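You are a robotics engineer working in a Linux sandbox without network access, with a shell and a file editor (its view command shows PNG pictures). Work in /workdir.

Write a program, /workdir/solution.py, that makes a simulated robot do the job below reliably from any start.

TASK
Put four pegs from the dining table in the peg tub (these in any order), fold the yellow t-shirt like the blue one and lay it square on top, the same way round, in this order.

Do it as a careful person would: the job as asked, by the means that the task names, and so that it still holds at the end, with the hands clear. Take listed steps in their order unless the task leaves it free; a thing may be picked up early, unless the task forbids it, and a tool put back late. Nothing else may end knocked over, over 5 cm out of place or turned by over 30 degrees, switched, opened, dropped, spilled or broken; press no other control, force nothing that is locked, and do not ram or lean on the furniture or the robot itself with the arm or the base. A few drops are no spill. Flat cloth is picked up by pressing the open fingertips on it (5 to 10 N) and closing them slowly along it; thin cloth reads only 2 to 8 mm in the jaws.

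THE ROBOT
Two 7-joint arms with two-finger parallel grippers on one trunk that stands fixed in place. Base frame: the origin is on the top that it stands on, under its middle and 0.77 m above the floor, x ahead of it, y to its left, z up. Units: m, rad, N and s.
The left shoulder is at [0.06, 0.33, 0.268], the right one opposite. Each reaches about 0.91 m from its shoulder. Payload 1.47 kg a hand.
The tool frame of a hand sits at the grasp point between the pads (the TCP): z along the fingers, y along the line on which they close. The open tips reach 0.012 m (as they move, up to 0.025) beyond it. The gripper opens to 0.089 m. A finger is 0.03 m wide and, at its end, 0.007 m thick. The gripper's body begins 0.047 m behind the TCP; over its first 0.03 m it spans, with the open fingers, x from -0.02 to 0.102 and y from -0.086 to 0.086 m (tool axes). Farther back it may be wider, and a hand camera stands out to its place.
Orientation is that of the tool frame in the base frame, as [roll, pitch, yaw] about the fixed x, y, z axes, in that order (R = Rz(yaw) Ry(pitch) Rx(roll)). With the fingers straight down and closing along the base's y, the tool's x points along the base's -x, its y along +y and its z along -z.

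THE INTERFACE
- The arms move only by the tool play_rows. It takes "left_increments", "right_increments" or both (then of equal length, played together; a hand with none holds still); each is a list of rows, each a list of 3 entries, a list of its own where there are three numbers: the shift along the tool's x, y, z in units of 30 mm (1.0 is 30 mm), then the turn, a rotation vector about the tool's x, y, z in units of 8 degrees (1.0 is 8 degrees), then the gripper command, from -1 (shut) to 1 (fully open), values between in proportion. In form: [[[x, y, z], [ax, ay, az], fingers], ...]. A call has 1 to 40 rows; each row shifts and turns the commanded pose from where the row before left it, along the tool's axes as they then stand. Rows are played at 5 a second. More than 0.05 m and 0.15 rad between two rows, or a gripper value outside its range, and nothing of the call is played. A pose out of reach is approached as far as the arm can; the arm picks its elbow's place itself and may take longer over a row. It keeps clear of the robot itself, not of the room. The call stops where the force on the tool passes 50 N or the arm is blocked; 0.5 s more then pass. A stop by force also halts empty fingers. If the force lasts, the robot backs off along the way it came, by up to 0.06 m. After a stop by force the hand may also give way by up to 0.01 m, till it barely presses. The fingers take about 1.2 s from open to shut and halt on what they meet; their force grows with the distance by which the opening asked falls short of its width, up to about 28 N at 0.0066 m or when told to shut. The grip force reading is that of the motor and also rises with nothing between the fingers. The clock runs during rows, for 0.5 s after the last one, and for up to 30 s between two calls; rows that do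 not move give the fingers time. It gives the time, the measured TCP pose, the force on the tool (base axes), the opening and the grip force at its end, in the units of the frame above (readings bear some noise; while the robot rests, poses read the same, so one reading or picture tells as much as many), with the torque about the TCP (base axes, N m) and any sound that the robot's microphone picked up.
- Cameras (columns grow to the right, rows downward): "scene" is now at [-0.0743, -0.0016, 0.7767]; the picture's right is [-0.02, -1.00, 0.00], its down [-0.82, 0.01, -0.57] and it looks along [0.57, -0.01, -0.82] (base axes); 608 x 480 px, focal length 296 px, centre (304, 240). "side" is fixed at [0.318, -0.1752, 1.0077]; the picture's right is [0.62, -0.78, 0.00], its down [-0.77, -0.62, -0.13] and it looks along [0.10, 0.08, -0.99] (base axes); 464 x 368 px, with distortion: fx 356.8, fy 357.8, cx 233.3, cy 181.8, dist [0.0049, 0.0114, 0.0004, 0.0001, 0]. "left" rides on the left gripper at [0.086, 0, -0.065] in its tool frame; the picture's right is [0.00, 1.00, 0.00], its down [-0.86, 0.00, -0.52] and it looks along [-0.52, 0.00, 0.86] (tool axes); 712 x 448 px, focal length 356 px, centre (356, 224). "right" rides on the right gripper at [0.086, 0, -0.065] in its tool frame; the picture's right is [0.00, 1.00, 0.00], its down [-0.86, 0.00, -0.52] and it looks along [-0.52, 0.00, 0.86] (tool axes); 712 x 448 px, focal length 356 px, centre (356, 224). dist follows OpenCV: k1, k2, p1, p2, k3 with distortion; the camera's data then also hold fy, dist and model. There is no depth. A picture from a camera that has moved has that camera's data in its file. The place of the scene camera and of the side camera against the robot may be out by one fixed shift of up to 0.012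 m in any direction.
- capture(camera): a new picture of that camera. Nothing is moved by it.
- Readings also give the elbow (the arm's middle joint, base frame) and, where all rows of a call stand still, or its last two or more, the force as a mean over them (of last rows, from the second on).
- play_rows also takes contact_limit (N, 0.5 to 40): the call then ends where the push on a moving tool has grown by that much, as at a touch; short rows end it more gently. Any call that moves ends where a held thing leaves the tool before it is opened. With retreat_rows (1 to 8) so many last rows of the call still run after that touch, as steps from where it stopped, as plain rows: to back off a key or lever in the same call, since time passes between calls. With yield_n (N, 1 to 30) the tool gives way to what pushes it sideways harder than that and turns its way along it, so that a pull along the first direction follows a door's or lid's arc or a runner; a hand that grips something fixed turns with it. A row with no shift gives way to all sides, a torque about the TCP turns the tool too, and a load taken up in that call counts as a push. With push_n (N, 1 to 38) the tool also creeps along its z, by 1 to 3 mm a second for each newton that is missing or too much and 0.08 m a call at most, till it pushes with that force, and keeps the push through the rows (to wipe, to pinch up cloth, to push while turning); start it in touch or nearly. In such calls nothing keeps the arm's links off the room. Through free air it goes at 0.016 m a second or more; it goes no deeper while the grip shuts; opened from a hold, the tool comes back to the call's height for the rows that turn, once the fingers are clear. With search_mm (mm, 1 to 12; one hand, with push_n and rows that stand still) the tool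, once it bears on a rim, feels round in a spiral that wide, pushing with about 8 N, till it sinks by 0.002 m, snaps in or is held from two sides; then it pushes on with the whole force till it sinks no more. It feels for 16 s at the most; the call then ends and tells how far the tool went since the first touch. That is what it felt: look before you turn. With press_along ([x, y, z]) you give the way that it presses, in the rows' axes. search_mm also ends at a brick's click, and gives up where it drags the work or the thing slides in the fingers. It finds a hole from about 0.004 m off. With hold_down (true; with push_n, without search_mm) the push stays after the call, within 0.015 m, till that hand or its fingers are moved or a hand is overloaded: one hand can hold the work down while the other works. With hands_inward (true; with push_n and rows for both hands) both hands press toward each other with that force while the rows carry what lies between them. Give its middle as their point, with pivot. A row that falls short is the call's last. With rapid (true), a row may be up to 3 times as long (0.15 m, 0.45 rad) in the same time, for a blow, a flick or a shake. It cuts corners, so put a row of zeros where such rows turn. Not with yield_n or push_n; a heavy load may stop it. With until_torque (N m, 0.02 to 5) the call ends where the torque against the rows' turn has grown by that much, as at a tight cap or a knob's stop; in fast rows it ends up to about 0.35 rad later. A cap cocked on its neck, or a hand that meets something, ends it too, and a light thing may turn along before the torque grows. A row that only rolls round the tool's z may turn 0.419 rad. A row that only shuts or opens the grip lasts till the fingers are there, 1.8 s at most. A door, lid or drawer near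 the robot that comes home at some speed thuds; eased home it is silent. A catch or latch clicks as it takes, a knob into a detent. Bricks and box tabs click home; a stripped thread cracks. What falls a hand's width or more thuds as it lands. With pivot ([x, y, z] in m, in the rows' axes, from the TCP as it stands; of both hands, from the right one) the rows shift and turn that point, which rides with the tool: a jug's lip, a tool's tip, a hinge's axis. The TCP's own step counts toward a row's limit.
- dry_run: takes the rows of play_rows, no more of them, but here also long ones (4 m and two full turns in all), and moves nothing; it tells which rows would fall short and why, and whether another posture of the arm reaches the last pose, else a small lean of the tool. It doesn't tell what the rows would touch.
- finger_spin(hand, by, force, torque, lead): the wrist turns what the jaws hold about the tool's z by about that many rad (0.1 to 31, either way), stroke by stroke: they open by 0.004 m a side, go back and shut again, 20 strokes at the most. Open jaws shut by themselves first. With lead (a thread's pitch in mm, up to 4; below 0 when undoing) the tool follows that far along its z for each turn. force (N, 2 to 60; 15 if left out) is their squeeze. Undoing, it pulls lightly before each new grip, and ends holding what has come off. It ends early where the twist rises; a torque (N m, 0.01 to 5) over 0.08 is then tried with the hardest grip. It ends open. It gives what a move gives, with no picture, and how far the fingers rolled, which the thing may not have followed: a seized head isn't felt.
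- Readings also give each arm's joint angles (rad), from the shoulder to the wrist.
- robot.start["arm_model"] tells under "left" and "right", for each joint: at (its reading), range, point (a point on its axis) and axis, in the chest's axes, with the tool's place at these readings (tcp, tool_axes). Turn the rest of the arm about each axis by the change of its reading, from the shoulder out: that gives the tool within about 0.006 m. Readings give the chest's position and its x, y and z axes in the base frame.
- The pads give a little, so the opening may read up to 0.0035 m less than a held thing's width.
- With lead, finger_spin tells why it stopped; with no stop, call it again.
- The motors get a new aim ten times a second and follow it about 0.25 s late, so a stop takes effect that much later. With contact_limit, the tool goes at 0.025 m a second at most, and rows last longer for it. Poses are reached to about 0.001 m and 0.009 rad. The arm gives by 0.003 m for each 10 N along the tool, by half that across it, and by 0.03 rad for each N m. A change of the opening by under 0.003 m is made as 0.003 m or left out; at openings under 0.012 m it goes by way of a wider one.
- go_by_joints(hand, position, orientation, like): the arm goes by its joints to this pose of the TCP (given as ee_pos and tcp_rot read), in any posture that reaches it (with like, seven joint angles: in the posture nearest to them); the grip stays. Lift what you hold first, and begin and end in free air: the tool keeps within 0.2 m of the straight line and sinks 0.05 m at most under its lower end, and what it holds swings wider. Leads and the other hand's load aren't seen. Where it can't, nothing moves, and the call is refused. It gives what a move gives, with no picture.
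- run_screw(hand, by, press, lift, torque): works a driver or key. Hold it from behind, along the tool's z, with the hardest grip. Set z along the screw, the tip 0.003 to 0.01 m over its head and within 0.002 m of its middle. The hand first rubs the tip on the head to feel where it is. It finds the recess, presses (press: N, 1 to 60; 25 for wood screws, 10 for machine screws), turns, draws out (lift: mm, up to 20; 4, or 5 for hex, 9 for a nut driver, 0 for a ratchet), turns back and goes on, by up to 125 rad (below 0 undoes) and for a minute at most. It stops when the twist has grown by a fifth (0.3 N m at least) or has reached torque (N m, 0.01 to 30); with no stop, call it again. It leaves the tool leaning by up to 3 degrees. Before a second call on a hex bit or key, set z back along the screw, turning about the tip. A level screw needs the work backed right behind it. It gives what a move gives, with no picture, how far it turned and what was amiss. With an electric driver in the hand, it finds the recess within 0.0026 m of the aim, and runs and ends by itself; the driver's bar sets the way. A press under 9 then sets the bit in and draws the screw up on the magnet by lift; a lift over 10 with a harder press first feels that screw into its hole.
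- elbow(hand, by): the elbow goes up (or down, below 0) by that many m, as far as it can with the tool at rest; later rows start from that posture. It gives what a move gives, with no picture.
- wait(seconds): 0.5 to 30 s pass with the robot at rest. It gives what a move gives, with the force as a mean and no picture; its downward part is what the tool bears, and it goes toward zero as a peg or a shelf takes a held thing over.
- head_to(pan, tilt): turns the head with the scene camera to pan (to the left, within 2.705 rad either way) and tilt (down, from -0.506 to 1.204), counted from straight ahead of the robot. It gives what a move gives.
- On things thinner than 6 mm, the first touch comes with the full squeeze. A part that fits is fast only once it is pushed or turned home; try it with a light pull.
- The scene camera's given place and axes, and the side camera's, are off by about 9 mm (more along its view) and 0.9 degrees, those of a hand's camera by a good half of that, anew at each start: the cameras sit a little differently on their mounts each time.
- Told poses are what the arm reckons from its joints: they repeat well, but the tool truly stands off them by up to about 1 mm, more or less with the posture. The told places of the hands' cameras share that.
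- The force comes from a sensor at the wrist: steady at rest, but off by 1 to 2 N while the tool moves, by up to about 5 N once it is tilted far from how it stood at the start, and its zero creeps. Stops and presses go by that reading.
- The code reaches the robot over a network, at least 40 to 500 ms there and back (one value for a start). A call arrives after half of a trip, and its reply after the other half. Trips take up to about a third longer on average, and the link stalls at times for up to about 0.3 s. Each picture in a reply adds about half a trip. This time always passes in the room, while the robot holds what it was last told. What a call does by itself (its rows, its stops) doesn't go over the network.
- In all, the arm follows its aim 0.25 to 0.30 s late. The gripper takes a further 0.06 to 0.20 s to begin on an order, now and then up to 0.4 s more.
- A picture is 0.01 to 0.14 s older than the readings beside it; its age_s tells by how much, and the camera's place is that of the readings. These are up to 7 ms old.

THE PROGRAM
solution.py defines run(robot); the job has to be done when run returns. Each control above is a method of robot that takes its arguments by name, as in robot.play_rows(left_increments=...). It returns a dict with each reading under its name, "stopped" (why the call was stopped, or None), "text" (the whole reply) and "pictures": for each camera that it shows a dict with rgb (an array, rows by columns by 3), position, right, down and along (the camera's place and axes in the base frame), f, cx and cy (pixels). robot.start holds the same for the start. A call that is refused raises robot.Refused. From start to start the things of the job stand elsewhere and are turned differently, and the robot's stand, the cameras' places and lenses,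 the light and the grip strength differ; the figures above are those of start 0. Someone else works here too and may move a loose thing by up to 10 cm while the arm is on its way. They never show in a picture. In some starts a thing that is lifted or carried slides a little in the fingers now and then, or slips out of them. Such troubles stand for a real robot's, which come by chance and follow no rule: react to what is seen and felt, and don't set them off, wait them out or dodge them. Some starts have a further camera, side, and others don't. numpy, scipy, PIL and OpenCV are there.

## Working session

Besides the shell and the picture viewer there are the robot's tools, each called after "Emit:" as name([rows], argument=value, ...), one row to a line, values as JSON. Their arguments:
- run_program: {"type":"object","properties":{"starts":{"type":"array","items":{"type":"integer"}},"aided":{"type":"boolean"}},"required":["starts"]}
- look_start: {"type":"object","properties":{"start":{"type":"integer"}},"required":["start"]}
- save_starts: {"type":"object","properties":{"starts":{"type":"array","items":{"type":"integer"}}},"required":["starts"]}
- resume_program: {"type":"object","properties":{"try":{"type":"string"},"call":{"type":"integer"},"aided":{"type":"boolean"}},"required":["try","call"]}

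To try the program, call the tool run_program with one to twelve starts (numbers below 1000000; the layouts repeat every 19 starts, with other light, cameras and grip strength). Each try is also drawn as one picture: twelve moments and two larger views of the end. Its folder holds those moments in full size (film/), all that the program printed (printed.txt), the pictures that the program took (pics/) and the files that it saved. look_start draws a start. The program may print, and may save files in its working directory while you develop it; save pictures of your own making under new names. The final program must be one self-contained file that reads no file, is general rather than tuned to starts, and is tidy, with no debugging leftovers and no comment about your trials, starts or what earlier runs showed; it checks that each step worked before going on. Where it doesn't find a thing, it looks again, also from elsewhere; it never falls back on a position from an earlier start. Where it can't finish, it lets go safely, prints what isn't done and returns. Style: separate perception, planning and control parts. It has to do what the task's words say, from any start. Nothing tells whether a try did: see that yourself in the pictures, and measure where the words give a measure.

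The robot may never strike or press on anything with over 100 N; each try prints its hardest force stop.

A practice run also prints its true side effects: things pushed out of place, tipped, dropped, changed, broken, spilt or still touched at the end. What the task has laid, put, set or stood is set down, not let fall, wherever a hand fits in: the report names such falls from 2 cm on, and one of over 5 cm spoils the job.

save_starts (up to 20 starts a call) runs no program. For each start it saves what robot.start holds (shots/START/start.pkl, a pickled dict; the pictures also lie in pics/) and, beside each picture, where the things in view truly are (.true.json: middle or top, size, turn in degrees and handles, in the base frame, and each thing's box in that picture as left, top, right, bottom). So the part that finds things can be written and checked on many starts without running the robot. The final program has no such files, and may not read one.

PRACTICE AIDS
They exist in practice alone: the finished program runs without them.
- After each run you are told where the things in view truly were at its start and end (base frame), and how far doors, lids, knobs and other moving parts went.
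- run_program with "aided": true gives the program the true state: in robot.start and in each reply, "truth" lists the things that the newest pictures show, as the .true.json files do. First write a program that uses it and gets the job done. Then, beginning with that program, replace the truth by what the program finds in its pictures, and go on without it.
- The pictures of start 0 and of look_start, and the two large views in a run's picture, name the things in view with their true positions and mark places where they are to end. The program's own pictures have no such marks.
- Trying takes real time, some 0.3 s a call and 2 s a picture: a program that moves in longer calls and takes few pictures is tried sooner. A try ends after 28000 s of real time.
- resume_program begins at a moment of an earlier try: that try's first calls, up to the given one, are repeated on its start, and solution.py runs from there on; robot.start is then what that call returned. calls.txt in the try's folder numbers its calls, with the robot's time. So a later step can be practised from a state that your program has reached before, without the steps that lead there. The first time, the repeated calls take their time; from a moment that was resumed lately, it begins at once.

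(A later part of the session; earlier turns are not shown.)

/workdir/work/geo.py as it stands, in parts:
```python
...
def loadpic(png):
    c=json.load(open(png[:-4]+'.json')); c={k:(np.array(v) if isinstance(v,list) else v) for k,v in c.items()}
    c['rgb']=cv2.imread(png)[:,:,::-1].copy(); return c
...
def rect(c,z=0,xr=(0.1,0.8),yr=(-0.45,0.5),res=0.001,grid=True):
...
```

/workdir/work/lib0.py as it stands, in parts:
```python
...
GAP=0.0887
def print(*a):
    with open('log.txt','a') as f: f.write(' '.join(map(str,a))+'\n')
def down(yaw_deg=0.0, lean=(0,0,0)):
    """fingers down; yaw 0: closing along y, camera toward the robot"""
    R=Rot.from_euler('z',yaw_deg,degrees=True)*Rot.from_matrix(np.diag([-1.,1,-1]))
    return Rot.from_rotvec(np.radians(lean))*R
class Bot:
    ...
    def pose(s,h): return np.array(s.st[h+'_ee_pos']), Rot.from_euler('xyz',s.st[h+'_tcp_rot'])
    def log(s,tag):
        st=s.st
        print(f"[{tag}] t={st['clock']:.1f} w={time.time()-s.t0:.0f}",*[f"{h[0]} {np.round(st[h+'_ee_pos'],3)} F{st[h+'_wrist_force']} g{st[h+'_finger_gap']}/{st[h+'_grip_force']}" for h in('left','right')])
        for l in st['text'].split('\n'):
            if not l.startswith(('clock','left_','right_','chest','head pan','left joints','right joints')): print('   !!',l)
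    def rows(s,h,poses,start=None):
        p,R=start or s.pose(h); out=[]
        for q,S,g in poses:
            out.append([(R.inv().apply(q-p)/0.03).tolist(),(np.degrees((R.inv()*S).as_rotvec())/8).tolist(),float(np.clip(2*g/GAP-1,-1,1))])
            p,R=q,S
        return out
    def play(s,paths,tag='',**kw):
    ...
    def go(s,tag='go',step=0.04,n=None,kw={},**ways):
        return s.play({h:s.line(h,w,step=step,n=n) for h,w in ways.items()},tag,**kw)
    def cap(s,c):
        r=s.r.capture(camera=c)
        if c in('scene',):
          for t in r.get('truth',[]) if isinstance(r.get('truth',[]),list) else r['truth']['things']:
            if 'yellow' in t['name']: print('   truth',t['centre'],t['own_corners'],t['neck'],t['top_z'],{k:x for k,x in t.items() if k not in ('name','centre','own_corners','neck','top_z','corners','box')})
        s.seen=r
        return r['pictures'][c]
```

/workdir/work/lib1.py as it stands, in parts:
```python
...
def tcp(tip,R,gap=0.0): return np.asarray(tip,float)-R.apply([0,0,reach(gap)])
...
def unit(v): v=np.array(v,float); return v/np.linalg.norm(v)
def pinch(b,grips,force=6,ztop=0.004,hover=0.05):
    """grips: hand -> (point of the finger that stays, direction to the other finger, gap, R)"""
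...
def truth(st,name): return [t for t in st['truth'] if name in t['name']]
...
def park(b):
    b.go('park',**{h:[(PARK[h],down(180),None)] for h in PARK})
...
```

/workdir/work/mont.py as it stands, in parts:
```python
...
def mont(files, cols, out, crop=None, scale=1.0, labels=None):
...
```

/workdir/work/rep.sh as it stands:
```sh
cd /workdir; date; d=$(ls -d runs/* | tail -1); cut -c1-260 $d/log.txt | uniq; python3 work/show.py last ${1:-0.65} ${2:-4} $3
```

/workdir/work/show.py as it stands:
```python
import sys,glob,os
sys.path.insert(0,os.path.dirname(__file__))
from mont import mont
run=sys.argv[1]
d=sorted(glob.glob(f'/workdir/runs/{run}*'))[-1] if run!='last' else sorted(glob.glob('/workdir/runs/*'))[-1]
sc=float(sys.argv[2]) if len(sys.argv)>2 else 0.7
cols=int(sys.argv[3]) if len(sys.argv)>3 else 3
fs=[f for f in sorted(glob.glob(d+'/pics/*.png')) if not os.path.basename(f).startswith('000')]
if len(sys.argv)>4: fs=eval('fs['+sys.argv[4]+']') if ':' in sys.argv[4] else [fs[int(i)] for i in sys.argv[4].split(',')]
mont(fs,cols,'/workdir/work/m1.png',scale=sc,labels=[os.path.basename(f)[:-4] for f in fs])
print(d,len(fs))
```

View /workdir/work/m1.png

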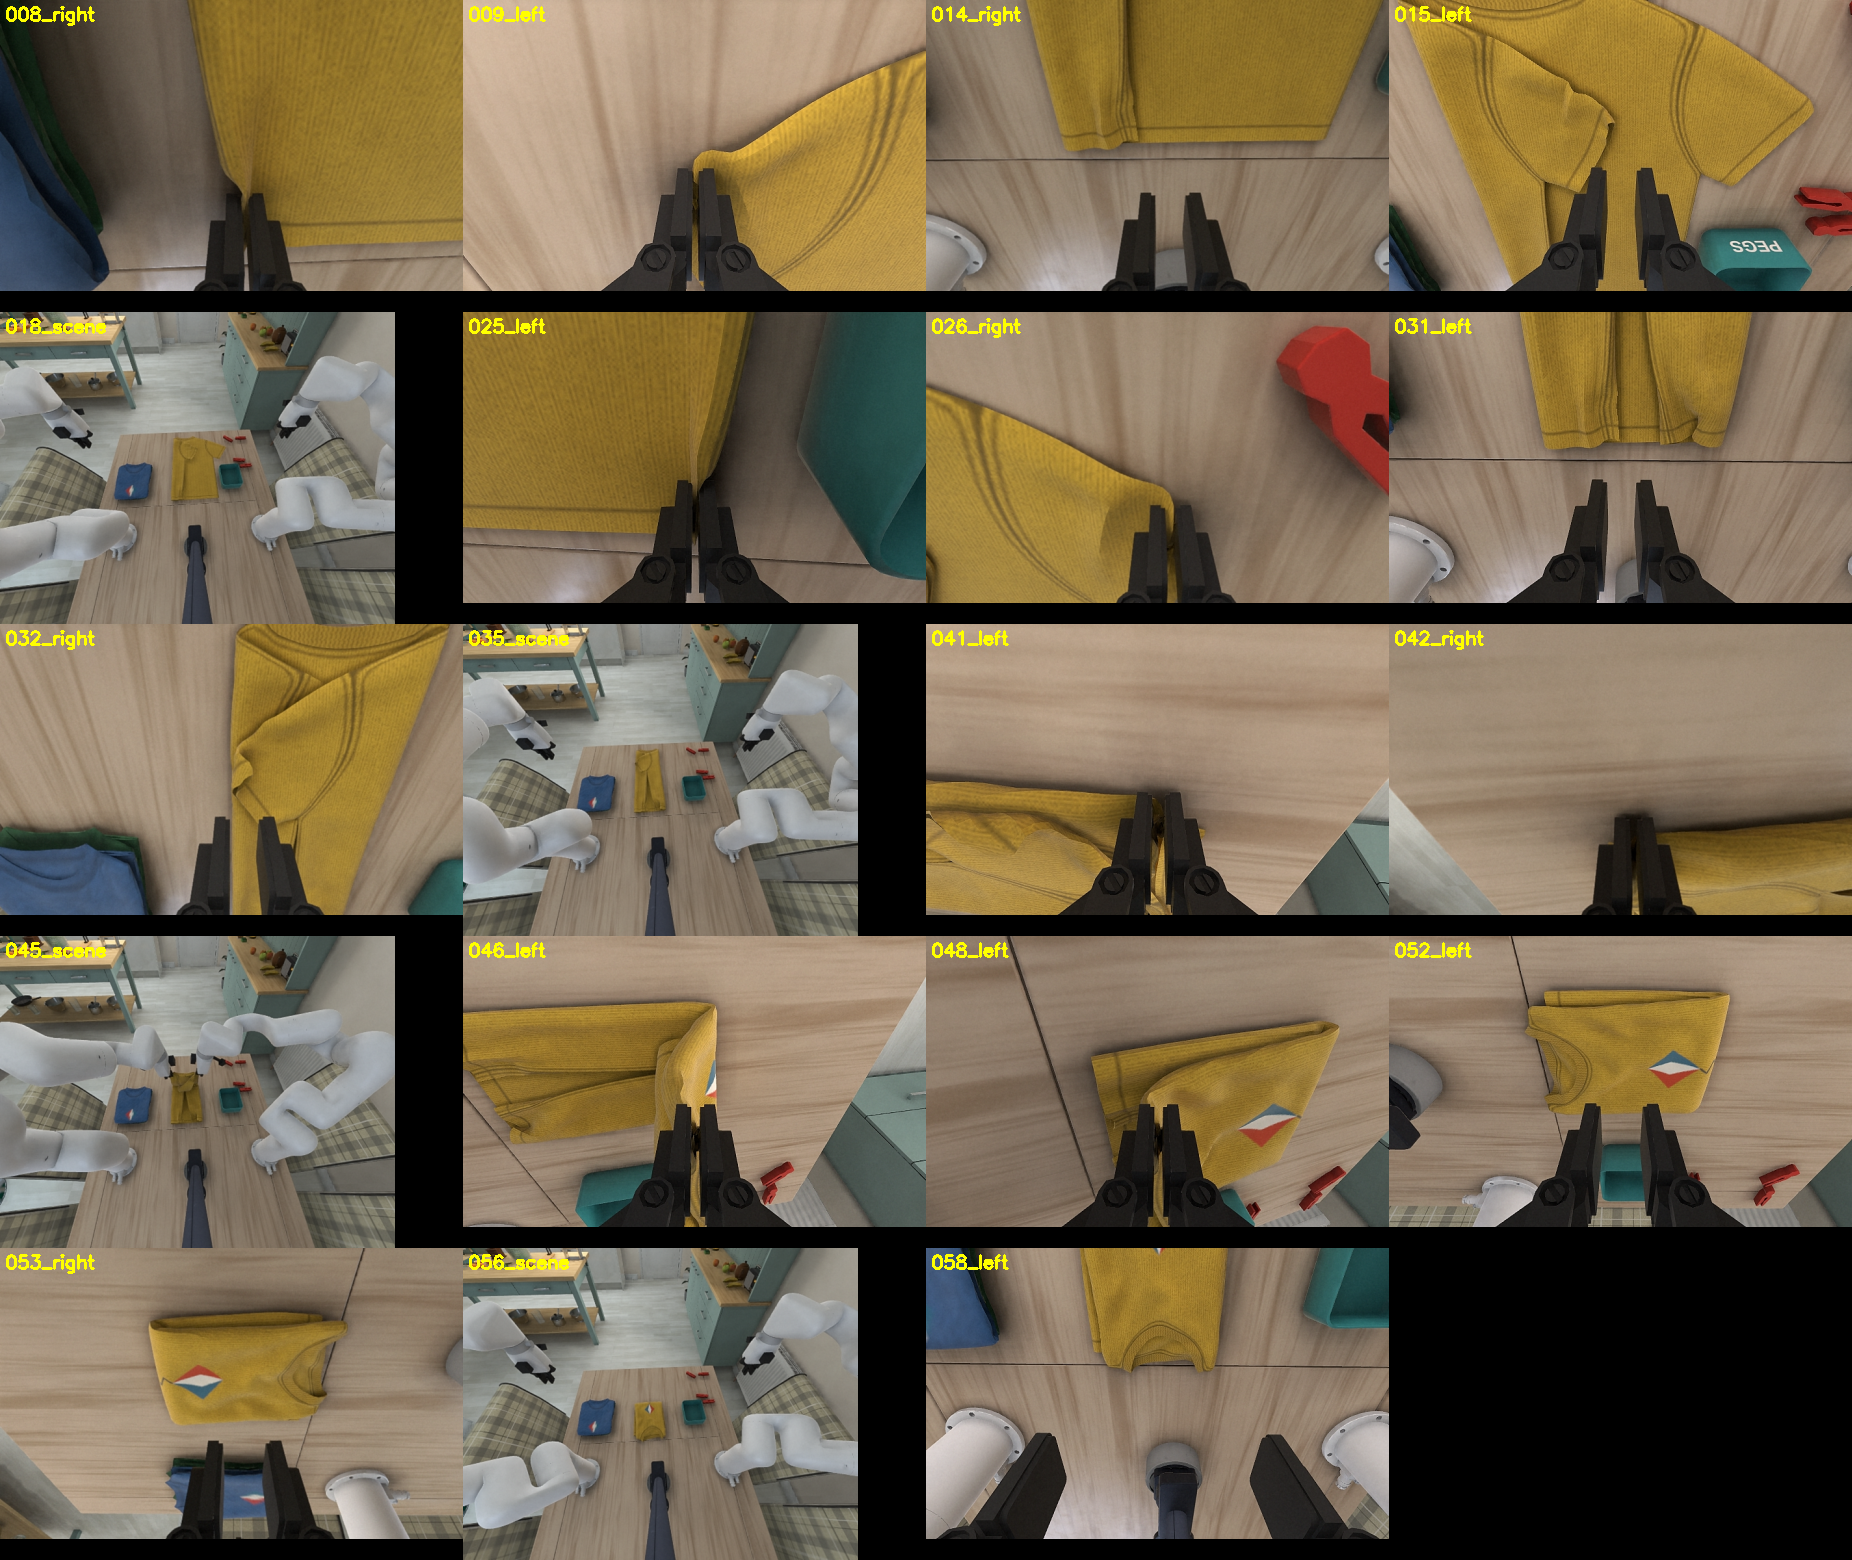

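```bash
cd /workdir; tail -3 runs/006_start2/calls.txt; python3 -c "
import sys; sys.path.insert(0,'work')
from geo import *; from mont import mont
d='runs/006_start2/pics/'
mont([rect(loadpic(d+f+'.png'),z,(0.15,0.7),(-0.15,0.2),0.0008) for f,z in (('035_scene',0.008),('052_left',0.02),('053_right',0.02),('056_scene',0.02))],4,'work/m1.png')
"
```

```text
44 78.9 s capture
45 82.2 s play_rows
46 82.5 s capture
```

View /workdir/work/m1.png

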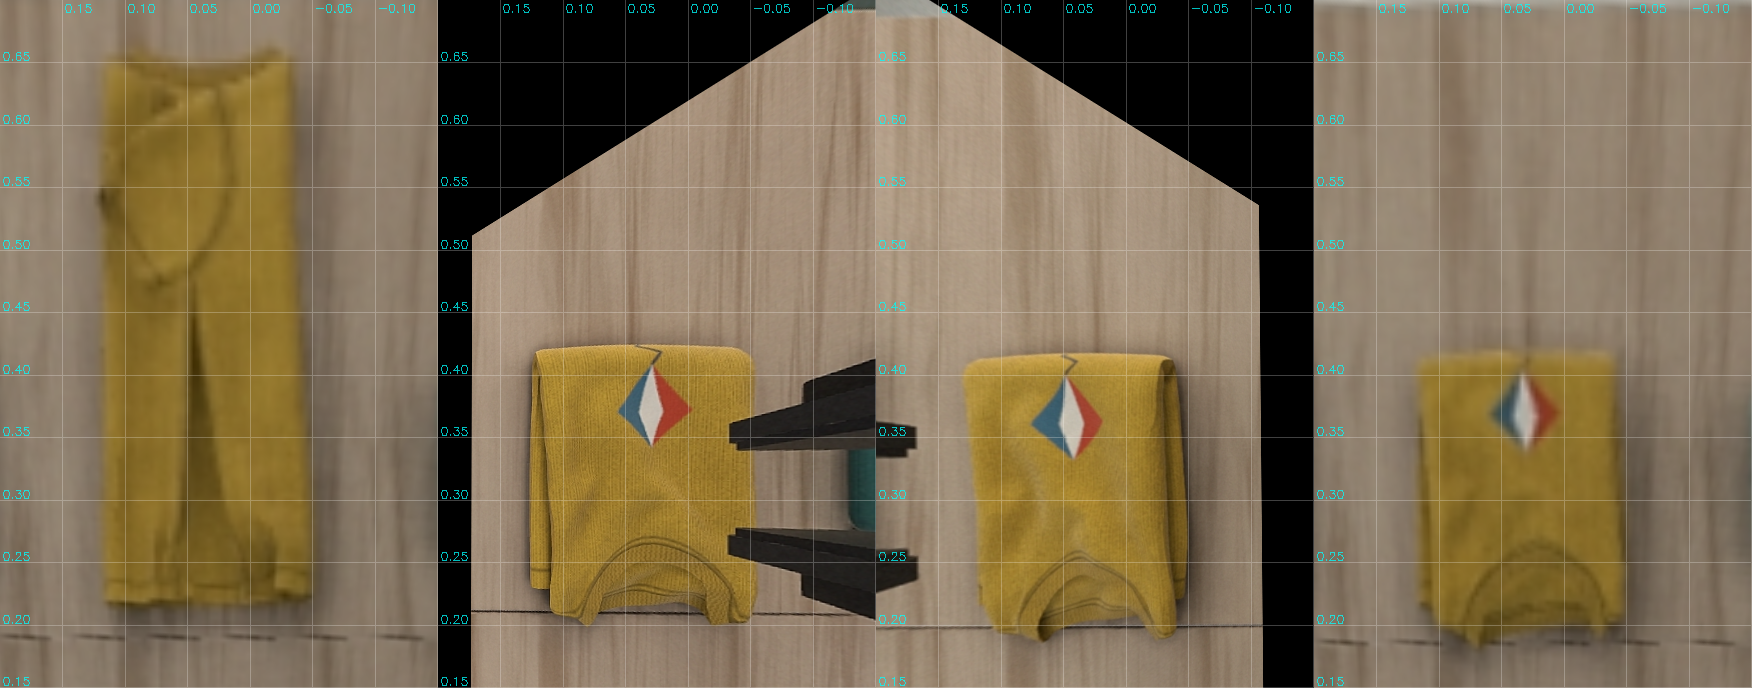

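```bash
cd /workdir; cat >> work/lib1.py <<'E'
def spin(b,h,c,c2,y0,y1,force=4,g=GAP):
    c=np.array(c); c2=np.array(c2)
    b.go('over',**{h:[(c+Z*0.15,down(y0),g)]})
    b.go('above',**{h:[(tcp(c+Z*0.02,down(y0),g),None,g)]})
    b.go('press',n=6,kw=dict(push_n=force),**{h:[(None,None,None)]})
    b.cap(h)
    q,S=b.pose(h); N=26
    P=[(q+(c2-c)*i/N,down(y0+(y1-y0)*i/N),g) for i in range(1,N+1)]
    b.play({h:P},'spin',push_n=force)
    b.cap(h)
    b.go('rise',**{h:[(b.pose(h)[0]+Z*0.2,None,None)]})
    b.cap(h)
def carry(b,c,u,w,c2,u2,ztop,bite=0.035,clear=0.008,tilt=10):
    c=np.array(c); c2=np.array(c2); v=np.cross(Z,u); v2=np.cross(Z,u2)
    sg={'left':1,'right':-1}; yaw=np.degrees(np.arctan2(u[1],u[0])); yaw2=np.degrees(np.arctan2(u2[1],u2[0]))
    R={h:down(180+yaw,-u*sg[h]*tilt) for h in sg}; g=bite+clear; m=w/2-bite
    b.go('over',**{h:[(c+v*sg[h]*(w/2+0.03)+Z*0.15,R[h],g)] for h in sg})
    pinch(b,{h:(c+v*sg[h]*m,v*sg[h],g,R[h]) for h in sg},ztop=0.014,force=7)
    b.cap('left')
    b.go('lift',step=0.015,**{h:[(b.pose(h)[0]+Z*0.10,None,None)] for h in sg})
    b.cap('left'); b.cap('scene')
    R2={h:down(180+yaw2,-u2*sg[h]*tilt) for h in sg}
    b.go('carry',step=0.025,**{h:[(tcp(c2+v2*sg[h]*m+Z*0.11,R2[h]),R2[h],None)] for h in sg})
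    b.cap('left')
    b.go('lower',step=0.012,**{h:[(tcp(c2+v2*sg[h]*m+Z*(ztop+0.006),R2[h]),R2[h],None)] for h in sg})
    b.cap('left')
    b.go('open',n=5,**{h:[(b.pose(h)[0]+v2*sg[h]*g/2+Z*0.003,None,g)] for h in sg})
    b.go('rise',**{h:[(b.pose(h)[0]+Z*0.12+v2*sg[h]*0.02,None,None)] for h in sg})
    b.cap('left')
E
cat > work/e3.py <<'E'
def run(robot):
    b=Bot(robot)
    spin(b,'left',(0.32,0.037,0),(0.42,0.037,0),90,270)
    park(b); b.cap('scene')
    t=truth(b.seen,'yellow')[0]; print(t)
E
cat work/lib0.py work/lib1.py work/e3.py > solution.py; python3 -m py_compile solution.py
```

```text
(no output)
```

Emit:
resume_program(try="006_start2", call=46, aided=true)

```text
start 2: the program ran to its end; ended at 102 s after 10 calls; force stops 0; side effects: none; picture: runs/007_start2/film.png
truly, at the start (base frame, m): peg middle [0.414, -0.317, 0.008], turned 94.0 degrees; line tub top [0.336, -0.207, 0.004], turned 91.0 degrees; peg middle [0.63, -0.247, 0.008], turned 48.0 degrees; peg middle [0.632, -0.332, 0.008], turned 89.0 degrees; peg middle [0.456, -0.287, 0.008], turned -97.0 degrees; yellow t-shirt middle [0.457, 0.03, 0.002], its own corners (two of the hem, then the upper outer ends) [[0.226, -0.136, 0.002], [0.225, 0.197, 0.002], [0.572, 0.283, 0.003], [0.572, -0.222, 0.003]], the middle of its top edge [0.66, 0.03, 0.002], 100% lying open; peg tub middle [0.336, -0.207, 0.028], turned 91.0 degrees; folded blue t-shirt middle [0.345, 0.319, 0.031], turned -89.0 degrees; folded green t-shirt middle [0.35, 0.325, 0.01], turned -91.0 degrees
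truly, at the end (base frame, m): peg middle [0.414, -0.317, 0.008], turned 94.0 degrees; line tub top [0.336, -0.207, 0.004], turned 91.0 degrees; peg middle [0.63, -0.247, 0.008], turned 48.0 degrees; peg middle [0.632, -0.332, 0.008], turned 89.0 degrees; peg middle [0.456, -0.287, 0.008], turned -97.0 degrees; yellow t-shirt middle [0.417, 0.043, 0.014], its own corners (two of the hem, then the upper outer ends) [[0.512, 0.061, 0.017], [0.503, 0.012, 0.008], [0.446, 0.105, 0.026], [0.375, 0.087, 0.011]], the middle of its top edge [0.531, 0.048, 0.004], 25% lying open; folded blue t-shirt middle [0.345, 0.319, 0.031], turned -89.0 degrees; folded green t-shirt middle [0.35, 0.325, 0.01], turned -91.0 degrees; peg tub middle [0.336, -0.207, 0.028], turned 91.0 degrees
```

```bash
bash /workdir/work/rep.sh 0.65 4 -4:
```

```text
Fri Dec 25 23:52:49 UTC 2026
[over] t=85.7 w=2 l [0.32  0.038 0.15 ] F[-0.3, 0.1, -0.1] g0.0888/0.0 r [ 0.399 -0.419  0.282] F[-0.2, 0.1, 0.0] g0.02/0.0
[above] t=87.0 w=4 l [0.32  0.037 0.032] F[-0.5, -0.1, 0.3] g0.0888/0.6 r [ 0.399 -0.419  0.282] F[-0.1, 0.0, 0.0] g0.02/0.1
[press] t=89.0 w=15 l [0.32  0.036 0.026] F[-0.4, 0.2, 2.1] g0.0888/0.1 r [ 0.399 -0.419  0.282] F[0.0, 0.2, 0.2] g0.02/0.1
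[spin] t=95.2 w=58 l [0.421 0.037 0.023] F[-1.2, 0.1, 4.1] g0.0892/0.6 r [ 0.399 -0.419  0.282] F[-0.1, 0.0, -0.1] g0.02/0.1
[rise] t=97.3 w=68 l [0.419 0.038 0.221] F[-0.4, 0.2, 0.0] g0.0888/0.0 r [ 0.399 -0.419  0.282] F[-0.2, 0.1, 0.1] g0.02/0.0
[park] t=101.5 w=73 l [0.4   0.449 0.282] F[-0.2, -0.1, 0.1] g0.0888/0.1 r [ 0.4  -0.42  0.28] F[-0.3, -0.2, -0.1] g0.02/0.1
   truth [0.417, 0.043, 0.014] [[0.512, 0.061, 0.017], [0.503, 0.012, 0.008], [0.446, 0.105, 0.026], [0.375, 0.087, 0.011]] [0.531, 0.048, 0.004] 0.041 {'lies_open': 0.25}
{'name': 'yellow t-shirt', 'centre': [0.417, 0.043, 0.014], 'corners': [[0.315, -0.035, 0.015], [0.529, -0.033, 0.011], [0.534, 0.113, 0.022], [0.327, 0.119, 0.007]], 'top_z': 0.041, 'own_corners': [[0.512, 0.061, 0.017], [0.503, 0.012, 0.008], [0.446, 0.105, 
/workdir/runs/007_start2 4
```

View /workdir/work/m1.png

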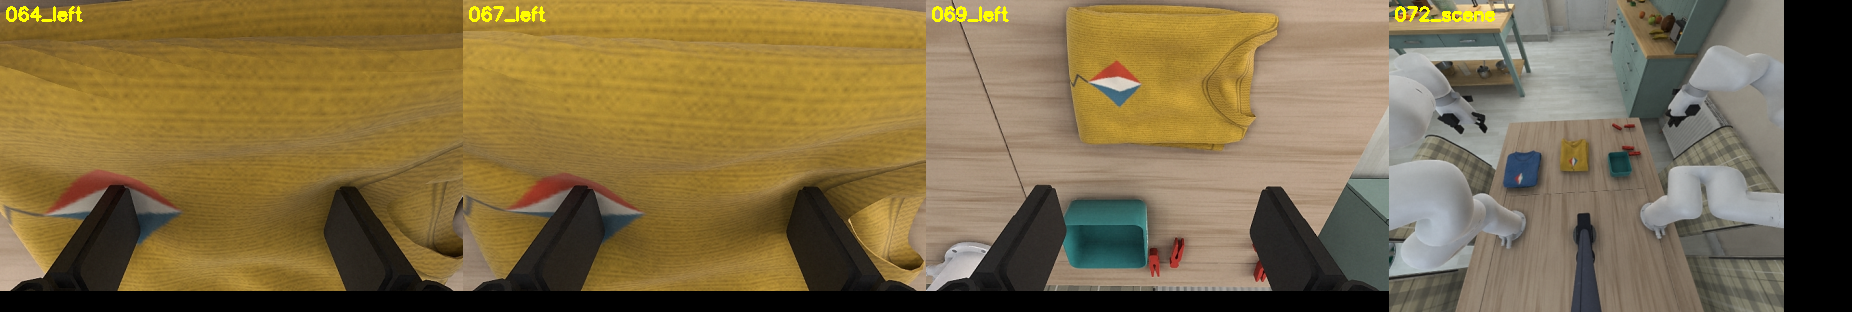

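```bash
cd /workdir; tail -2 runs/007_start2/calls.txt; cat > work/e3.py <<'E'
def run(robot):
    b=Bot(robot)
    u=np.array([1.,0,0])
    carry(b,(0.425,0.039,0),u,0.168,(0.342,0.319,0),unit([1,0.017,0]),0.042)
    park(b)
    b.go('look',left=[((0.36,0.55,0.3),down(270),GAP)],right=[((0.3,0.05,0.3),down(90),GAP)]);b.cap('scene'); b.cap('side')
    t=truth(b.seen,'yellow')[0]; print(t)
    b.go('look',left=[((0.33,0.32,0.27),down(180),GAP)],right=[((0.3,-0.2,0.3),down(90),GAP)]);b.cap('left')
E
cat work/lib0.py work/lib1.py work/e3.py > solution.py; python3 -m py_compile solution.py
```

```text
55 101.5 s play_rows
56 101.7 s capture
```

Emit:
resume_program(try="007_start2", call=56, aided=true)

```text
start 2: the program ran to its end; ended at 138 s after 21 calls; force stops 0; side effects: none; picture: runs/008_start2/film.png
truly, at the start (base frame, m): peg middle [0.414, -0.317, 0.008], turned 94.0 degrees; line tub top [0.336, -0.207, 0.004], turned 91.0 degrees; peg middle [0.63, -0.247, 0.008], turned 48.0 degrees; peg middle [0.632, -0.332, 0.008], turned 89.0 degrees; peg middle [0.456, -0.287, 0.008], turned -97.0 degrees; yellow t-shirt middle [0.457, 0.03, 0.002], its own corners (two of the hem, then the upper outer ends) [[0.226, -0.136, 0.002], [0.225, 0.197, 0.002], [0.572, 0.283, 0.003], [0.572, -0.222, 0.003]], the middle of its top edge [0.66, 0.03, 0.002], 100% lying open; peg tub middle [0.336, -0.207, 0.028], turned 91.0 degrees; folded blue t-shirt middle [0.345, 0.319, 0.031], turned -89.0 degrees; folded green t-shirt middle [0.35, 0.325, 0.01], turned -91.0 degrees
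truly, at the end (base frame, m): peg middle [0.414, -0.317, 0.008], turned 94.0 degrees; line tub top [0.336, -0.207, 0.004], turned 91.0 degrees; peg middle [0.63, -0.247, 0.008], turned 48.0 degrees; peg middle [0.632, -0.332, 0.008], turned 89.0 degrees; peg middle [0.456, -0.287, 0.008], turned -97.0 degrees; yellow t-shirt middle [0.335, 0.321, 0.056], its own corners (two of the hem, then the upper outer ends) [[0.427, 0.343, 0.058], [0.42, 0.29, 0.05], [0.362, 0.383, 0.061], [0.293, 0.366, 0.051]], the middle of its top edge [0.446, 0.329, 0.045], 23% lying open; folded blue t-shirt middle [0.345, 0.319, 0.031], turned -89.0 degrees; folded green t-shirt middle [0.35, 0.325, 0.01], turned -91.0 degrees; peg tub middle [0.336, -0.207, 0.028], turned 91.0 degrees
```

```bash
bash /workdir/work/rep.sh 0.8 3 -9:
```

```text
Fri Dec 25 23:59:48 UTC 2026
[over] t=105.5 w=4 l [0.426 0.153 0.151] F[-0.5, 0.1, -0.5] g0.0428/0.0 r [ 0.424 -0.075  0.149] F[-0.7, -0.3, -0.1] g0.0428/0.0
[above] t=107.0 w=8 l [0.425 0.114 0.043] F[-0.6, -0.2, -0.1] g0.0428/0.3 r [ 0.425 -0.035  0.043] F[-0.7, -0.2, -0.4] g0.0428/0.0
[press] t=108.5 w=20 l [0.425 0.112 0.033] F[-0.7, 0.2, 3.3] g0.0428/0.6 r [ 0.425 -0.033  0.033] F[-0.8, -0.1, 0.3] g0.0428/0.1
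[pinch] t=111.1 w=49 l [0.426 0.091 0.035] F[-0.7, 2.5, 7.4] g0.0084/28.1 r [ 0.425 -0.012  0.032] F[-0.8, -2.2, 7.5] g0.0071/20.6
[lift] t=113.5 w=76 l [0.425 0.091 0.133] F[-1.0, 0.1, -0.8] g0.0084/27.1 r [ 0.425 -0.012  0.13 ] F[-0.4, -0.1, -0.3] g0.0069/20.5
   truth [0.419, 0.041, 0.093] [[0.509, 0.057, 0.085], [0.501, 0.01, 0.078], [0.446, 0.088, 0.115], [0.377, 0.083, 0.096]] [0.53, 0.043, 0.076] 0.134 {'lies_open': 0.19}
[carry] t=118.1 w=119 l [0.342 0.372 0.134] F[-0.6, -0.4, -0.7] g0.0084/27.2 r [0.344 0.265 0.136] F[-0.9, 0.0, -0.5] g0.0069/19.9
[lower] t=120.3 w=143 l [0.343 0.373 0.076] F[-0.9, 0.8, 10.1] g0.0084/27.4 r [0.343 0.266 0.075] F[-1.4, -1.3, 5.1] g0.0069/20.4
[open] t=123.1 w=173 l [0.341 0.393 0.075] F[-0.4, -0.4, 1.1] g0.0433/0.5 r [0.342 0.245 0.074] F[-0.5, 0.0, 0.0] g0.0433/0.2
[rise] t=124.7 w=181 l [0.341 0.414 0.195] F[-0.6, 0.0, -0.5] g0.0428/0.1 r [0.343 0.225 0.194] F[-0.4, 0.0, -0.3] g0.0433/0.1
[park] t=129.9 w=186 l [0.4  0.45 0.28] F[-0.2, -0.1, 0.3] g0.0428/0.1 r [ 0.402 -0.419  0.282] F[-0.1, 0.0, 0.1] g0.0433/0.2
[look] t=134.2 w=189 l [0.361 0.55  0.3  ] F[-0.2, -0.1, 0.0] g0.0888/0.2 r [0.3   0.05  0.302] F[-0.2, -0.1, 0.4] g0.0888/0.0
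   truth [0.335, 0.321, 0.056] [[0.427, 0.343, 0.058], [0.42, 0.29, 0.05], [0.362, 0.383, 0.061], [0.293, 0.366, 0.051]] [0.446, 0.329, 0.045] 0.083 {'lies_open': 0.23}
{'name': 'yellow t-shirt', 'centre': [0.335, 0.321, 0.056], 'corners': [[0.25, 0.393, 0.05], [0.242, 0.239, 0.055], [0.445, 0.249, 0.051], [0.446, 0.397, 0.06]], 'top_z': 0.083, 'own_corners': [[0.427, 0.343, 0.058], [0.42, 0.29, 0.05], [0.362, 0.383, 0.061], 
[look] t=138.0 w=194 l [0.33  0.32  0.268] F[-0.4, 0.2, 0.4] g0.0888/0.0 r [ 0.3 -0.2  0.3] F[-0.2, 0.0, -0.1] g0.0888/0.1
/workdir/runs/008_start2 9
```

View /workdir/work/m1.png

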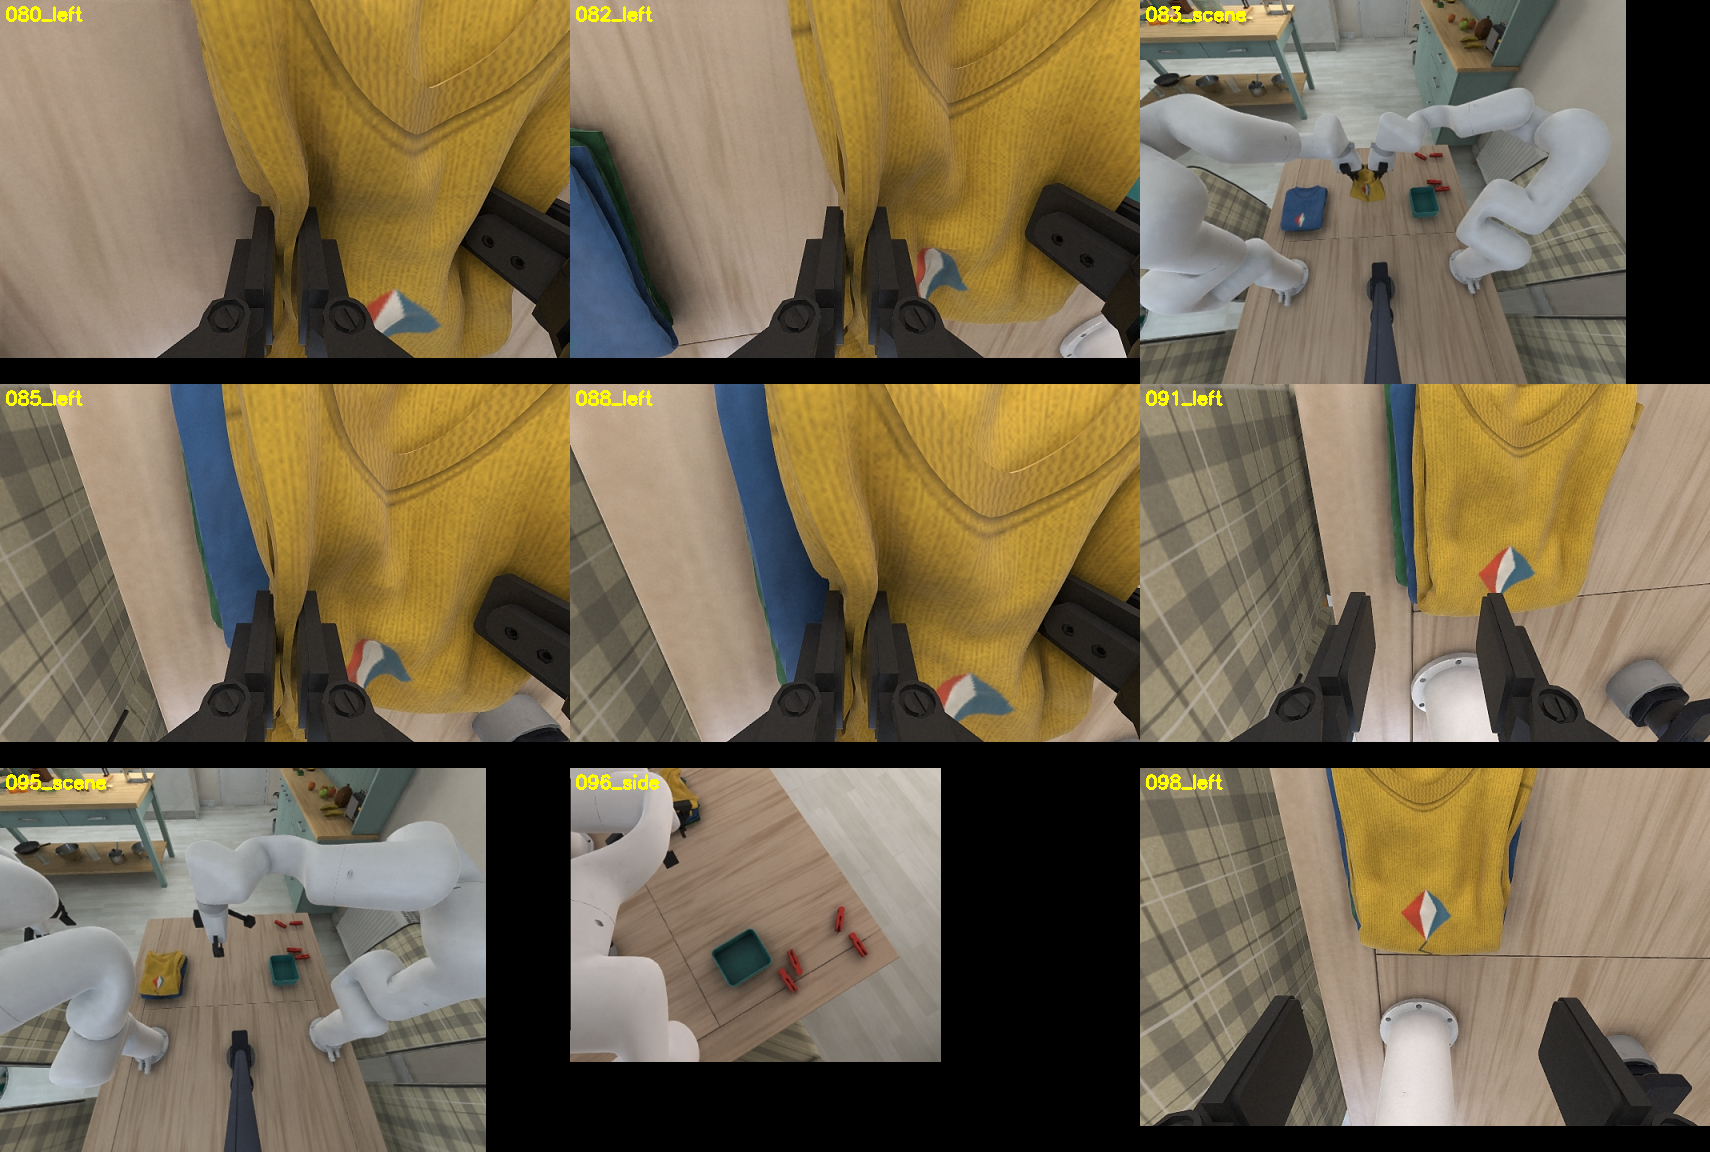

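```bash
cd /workdir; cat > work/kin.py <<'E'
import numpy as np, pickle
from scipy.spatial.transform import Rotation as Rot
from scipy.optimize import least_squares
class Kin:
    def __init__(s,m,chest):
        s.at=np.array(m['at']); s.lim=np.array(m['range']); s.pt=np.array(m['point'])+chest; s.ax=np.array(m['axis']); s.ax/=np.linalg.norm(s.ax,axis=1)[:,None]
        s.tcp=np.array(m['tcp'])+chest; s.R=np.array(m['tool_axes']).T
    def fk(s,q):
        R=np.eye(3); t=np.zeros(3); P=[];A=[]
        Rs=Rot.from_rotvec(s.ax*(q-s.at)[:,None]).as_matrix()
        for i in range(7):
            P.append(R@s.pt[i]+t); A.append(R@s.ax[i])
            t=t+R@(s.pt[i]-Rs[i]@s.pt[i]); R=R@Rs[i]
        return R@s.tcp+t,R@s.R,np.array(P),np.array(A)
E
python3 -c "
import sys; sys.path.insert(0,'work')
from kin import *
np.set_printoptions(precision=3,suppress=True,linewidth=150)
d=pickle.load(open('shots/0/start.pkl','rb'))
for h in ('left','right'):
    k=Kin(d['arm_model'][h],np.array(d['chest position']))
    p,R,P,A=k.fk(np.zeros(7)); print(h,p,'\n',R,'\n',np.c_[P,A])
    p,R,P,A=k.fk(np.array([0,0,0,2,0,1.1,0])); print(h,p,'\n',R,'\n',np.c_[P,A])
    for q4 in (0,0.2,0.5,1,2,2.5,2.9,3.159):
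        p,R,P,A=k.fk(np.array([0,0,0,q4,0,1.1,0])); print(q4,np.linalg.norm(P[5]-P[0]))
k=Kin(d['arm_model']['left'],np.array(d['chest position']))
print(k.fk(np.array([0.508, -0.159, 0.091, 2.889, 0.033, 0.415, -2.573]))[:2])
"
```

```text
left [-0.041  0.33   1.15 ] 
 [[-1.  0.  0.]
 [-0. -1. -0.]
 [ 0. -0.  1.]] 
 [[ 0.06   0.33   0.268  0.     0.    -1.   ]
 [ 0.06   0.33   0.268  0.     1.     0.   ]
 [ 0.06   0.33   0.561 -0.    -0.    -1.   ]
 [ 0.113  0.33   0.561 -0.     1.     0.   ]
 [ 0.035  0.33   0.904 -0.    -0.    -1.   ]
 [ 0.035  0.33   0.904  0.     1.    -0.   ]
 [-0.041  0.33   1.001 -0.     0.    -1.   ]]
left [0.542 0.33  0.245] 
 [[ 0.999 -0.     0.042]
 [-0.    -1.    -0.   ]
 [ 0.042  0.    -0.999]] 
 [[ 0.06   0.33   0.268  0.     0.    -1.   ]
 [ 0.06   0.33   0.268  0.     1.     0.   ]
 [ 0.06   0.33   0.561 -0.    -0.    -1.   ]
 [ 0.113  0.33   0.561 -0.     1.     0.   ]
 [ 0.456  0.33   0.489 -0.909 -0.     0.416]
 [ 0.456  0.33   0.489 -0.     1.    -0.   ]
 [ 0.536  0.33   0.395 -0.042  0.     0.999]]
0 0.6360162312547591
0.2 0.6456289641902088
0.5 0.6480237446728233
1 0.6200194420796331
2 0.4535789761661668
2.5 0.3260428344724909
2.9 0.21066659147497635
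3.159 0.13394272703327068
right [-0.041 -0.33   1.15 ] 
 [[-1.  0. -0.]
 [-0. -1.  0.]
 [-0.  0.  1.]] 
 [[ 0.06  -0.33   0.268  0.     0.     1.   ]
 [ 0.06  -0.33   0.268 -0.     1.     0.   ]
 [ 0.06  -0.33   0.561 -0.     0.     1.   ]
 [ 0.112 -0.33   0.561 -0.     1.    -0.   ]
 [ 0.035 -0.33   0.904 -0.     0.     1.   ]
 [ 0.035 -0.33   0.904  0.     1.    -0.   ]
 [-0.041 -0.33   1.001 -0.     0.     1.   ]]
right [ 0.543 -0.33   0.246] 
 [[ 0.999  0.     0.042]
 [ 0.    -1.    -0.   ]
 [ 0.042  0.    -0.999]] 
 [[ 0.06  -0.33   0.268  0.     0.     1.   ]
 [ 0.06  -0.33   0.268 -0.     1.     0.   ]
 [ 0.06  -0.33   0.561 -0.     0.     1.   ]
 [ 0.112 -0.33   0.561 -0.     1.    -0.   ]
 [ 0.456 -0.33   0.489  0.909  0.    -0.416]
 [ 0.456 -0.33   0.489 -0.     1.    -0.   ]
 [ 0.536 -0.33   0.395  0.042 -0.    -0.999]]
0 0.6360334798101205
0.2 0.6456528671936717
0.5 0.6480571958414914
1 0.6200671200121394
2 0.4536457866342325
2.5 0.32611331753502387
2.9 0.21073657464783868
3.159 0.13400942578175434
(array([0.3  , 0.169, 0.035]), array([[-1.   , -0.001, -0.003],
       [-0.001,  1.   ,  0.003],
       [ 0.003,  0.003, -1.   ]]))
```

```bash
cd /workdir; cat > work/e4.py <<'E'
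CAM=np.array([0.086,0,-0.065])
def view(cam,yaw,pitch):
    R=down(yaw)*Rot.from_euler('y',pitch,degrees=True)
    return np.array(cam)-R.apply(CAM),R
def run(robot):
    b=Bot(robot)
    c=np.array(truth(robot.start,'yellow')[0]['centre']); c[2]=0
    Y=np.array([0,1.,0]); X=np.array([1.,0,0])
    print(robot.dry_run(left_increments=b.rows('left',[(np.array([0.9,0,0.1]),down(10),GAP),(np.array([0.1,0.0,0.05]),down(90),GAP),(np.array([0.2,0.33,0.05]),down(180),GAP)])))
    for h in ('left','right'):
        if h=='left':
            r=robot.go_by_joints(hand='right',position=[0.3,-0.55,0.3],orientation=[np.pi,0,0],like=[-0.7,-0.5,0,2.3,0,1.2,-0.7]); b.st=r; b.log('joints'); print(r['right_joint angles'])
        for cam,yaw,pitch in ((c+Z*0.36-Y*0.13,90,10),(c+Z*0.46,180,31),(c+Z*0.36+Y*0.13,270,10)):
            p,R=view(cam,yaw,pitch)
            b.go('view',step=0.05,**{h:[(p,R,None)]}); print(b.st[h+'_joint angles']); b.cap(h)
        if h=='left': b.go('park',left=[((0.3,0.55,0.3),down(180),None)])
    b.go('park',right=[((0.3,-0.55,0.3),down(180),None)]); b.cap('scene')
    b.go('look',right=[(*view((0.4,-0.22,0.46),180,31),None)]); b.cap('right')
    b.go('look',left=[(*view((0.36,0.3,0.42),180,31),None)]); b.cap('left')
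E
cat work/lib0.py work/lib1.py work/e4.py > solution.py; python3 -m py_compile solution.py
```

```text
(no output)
```

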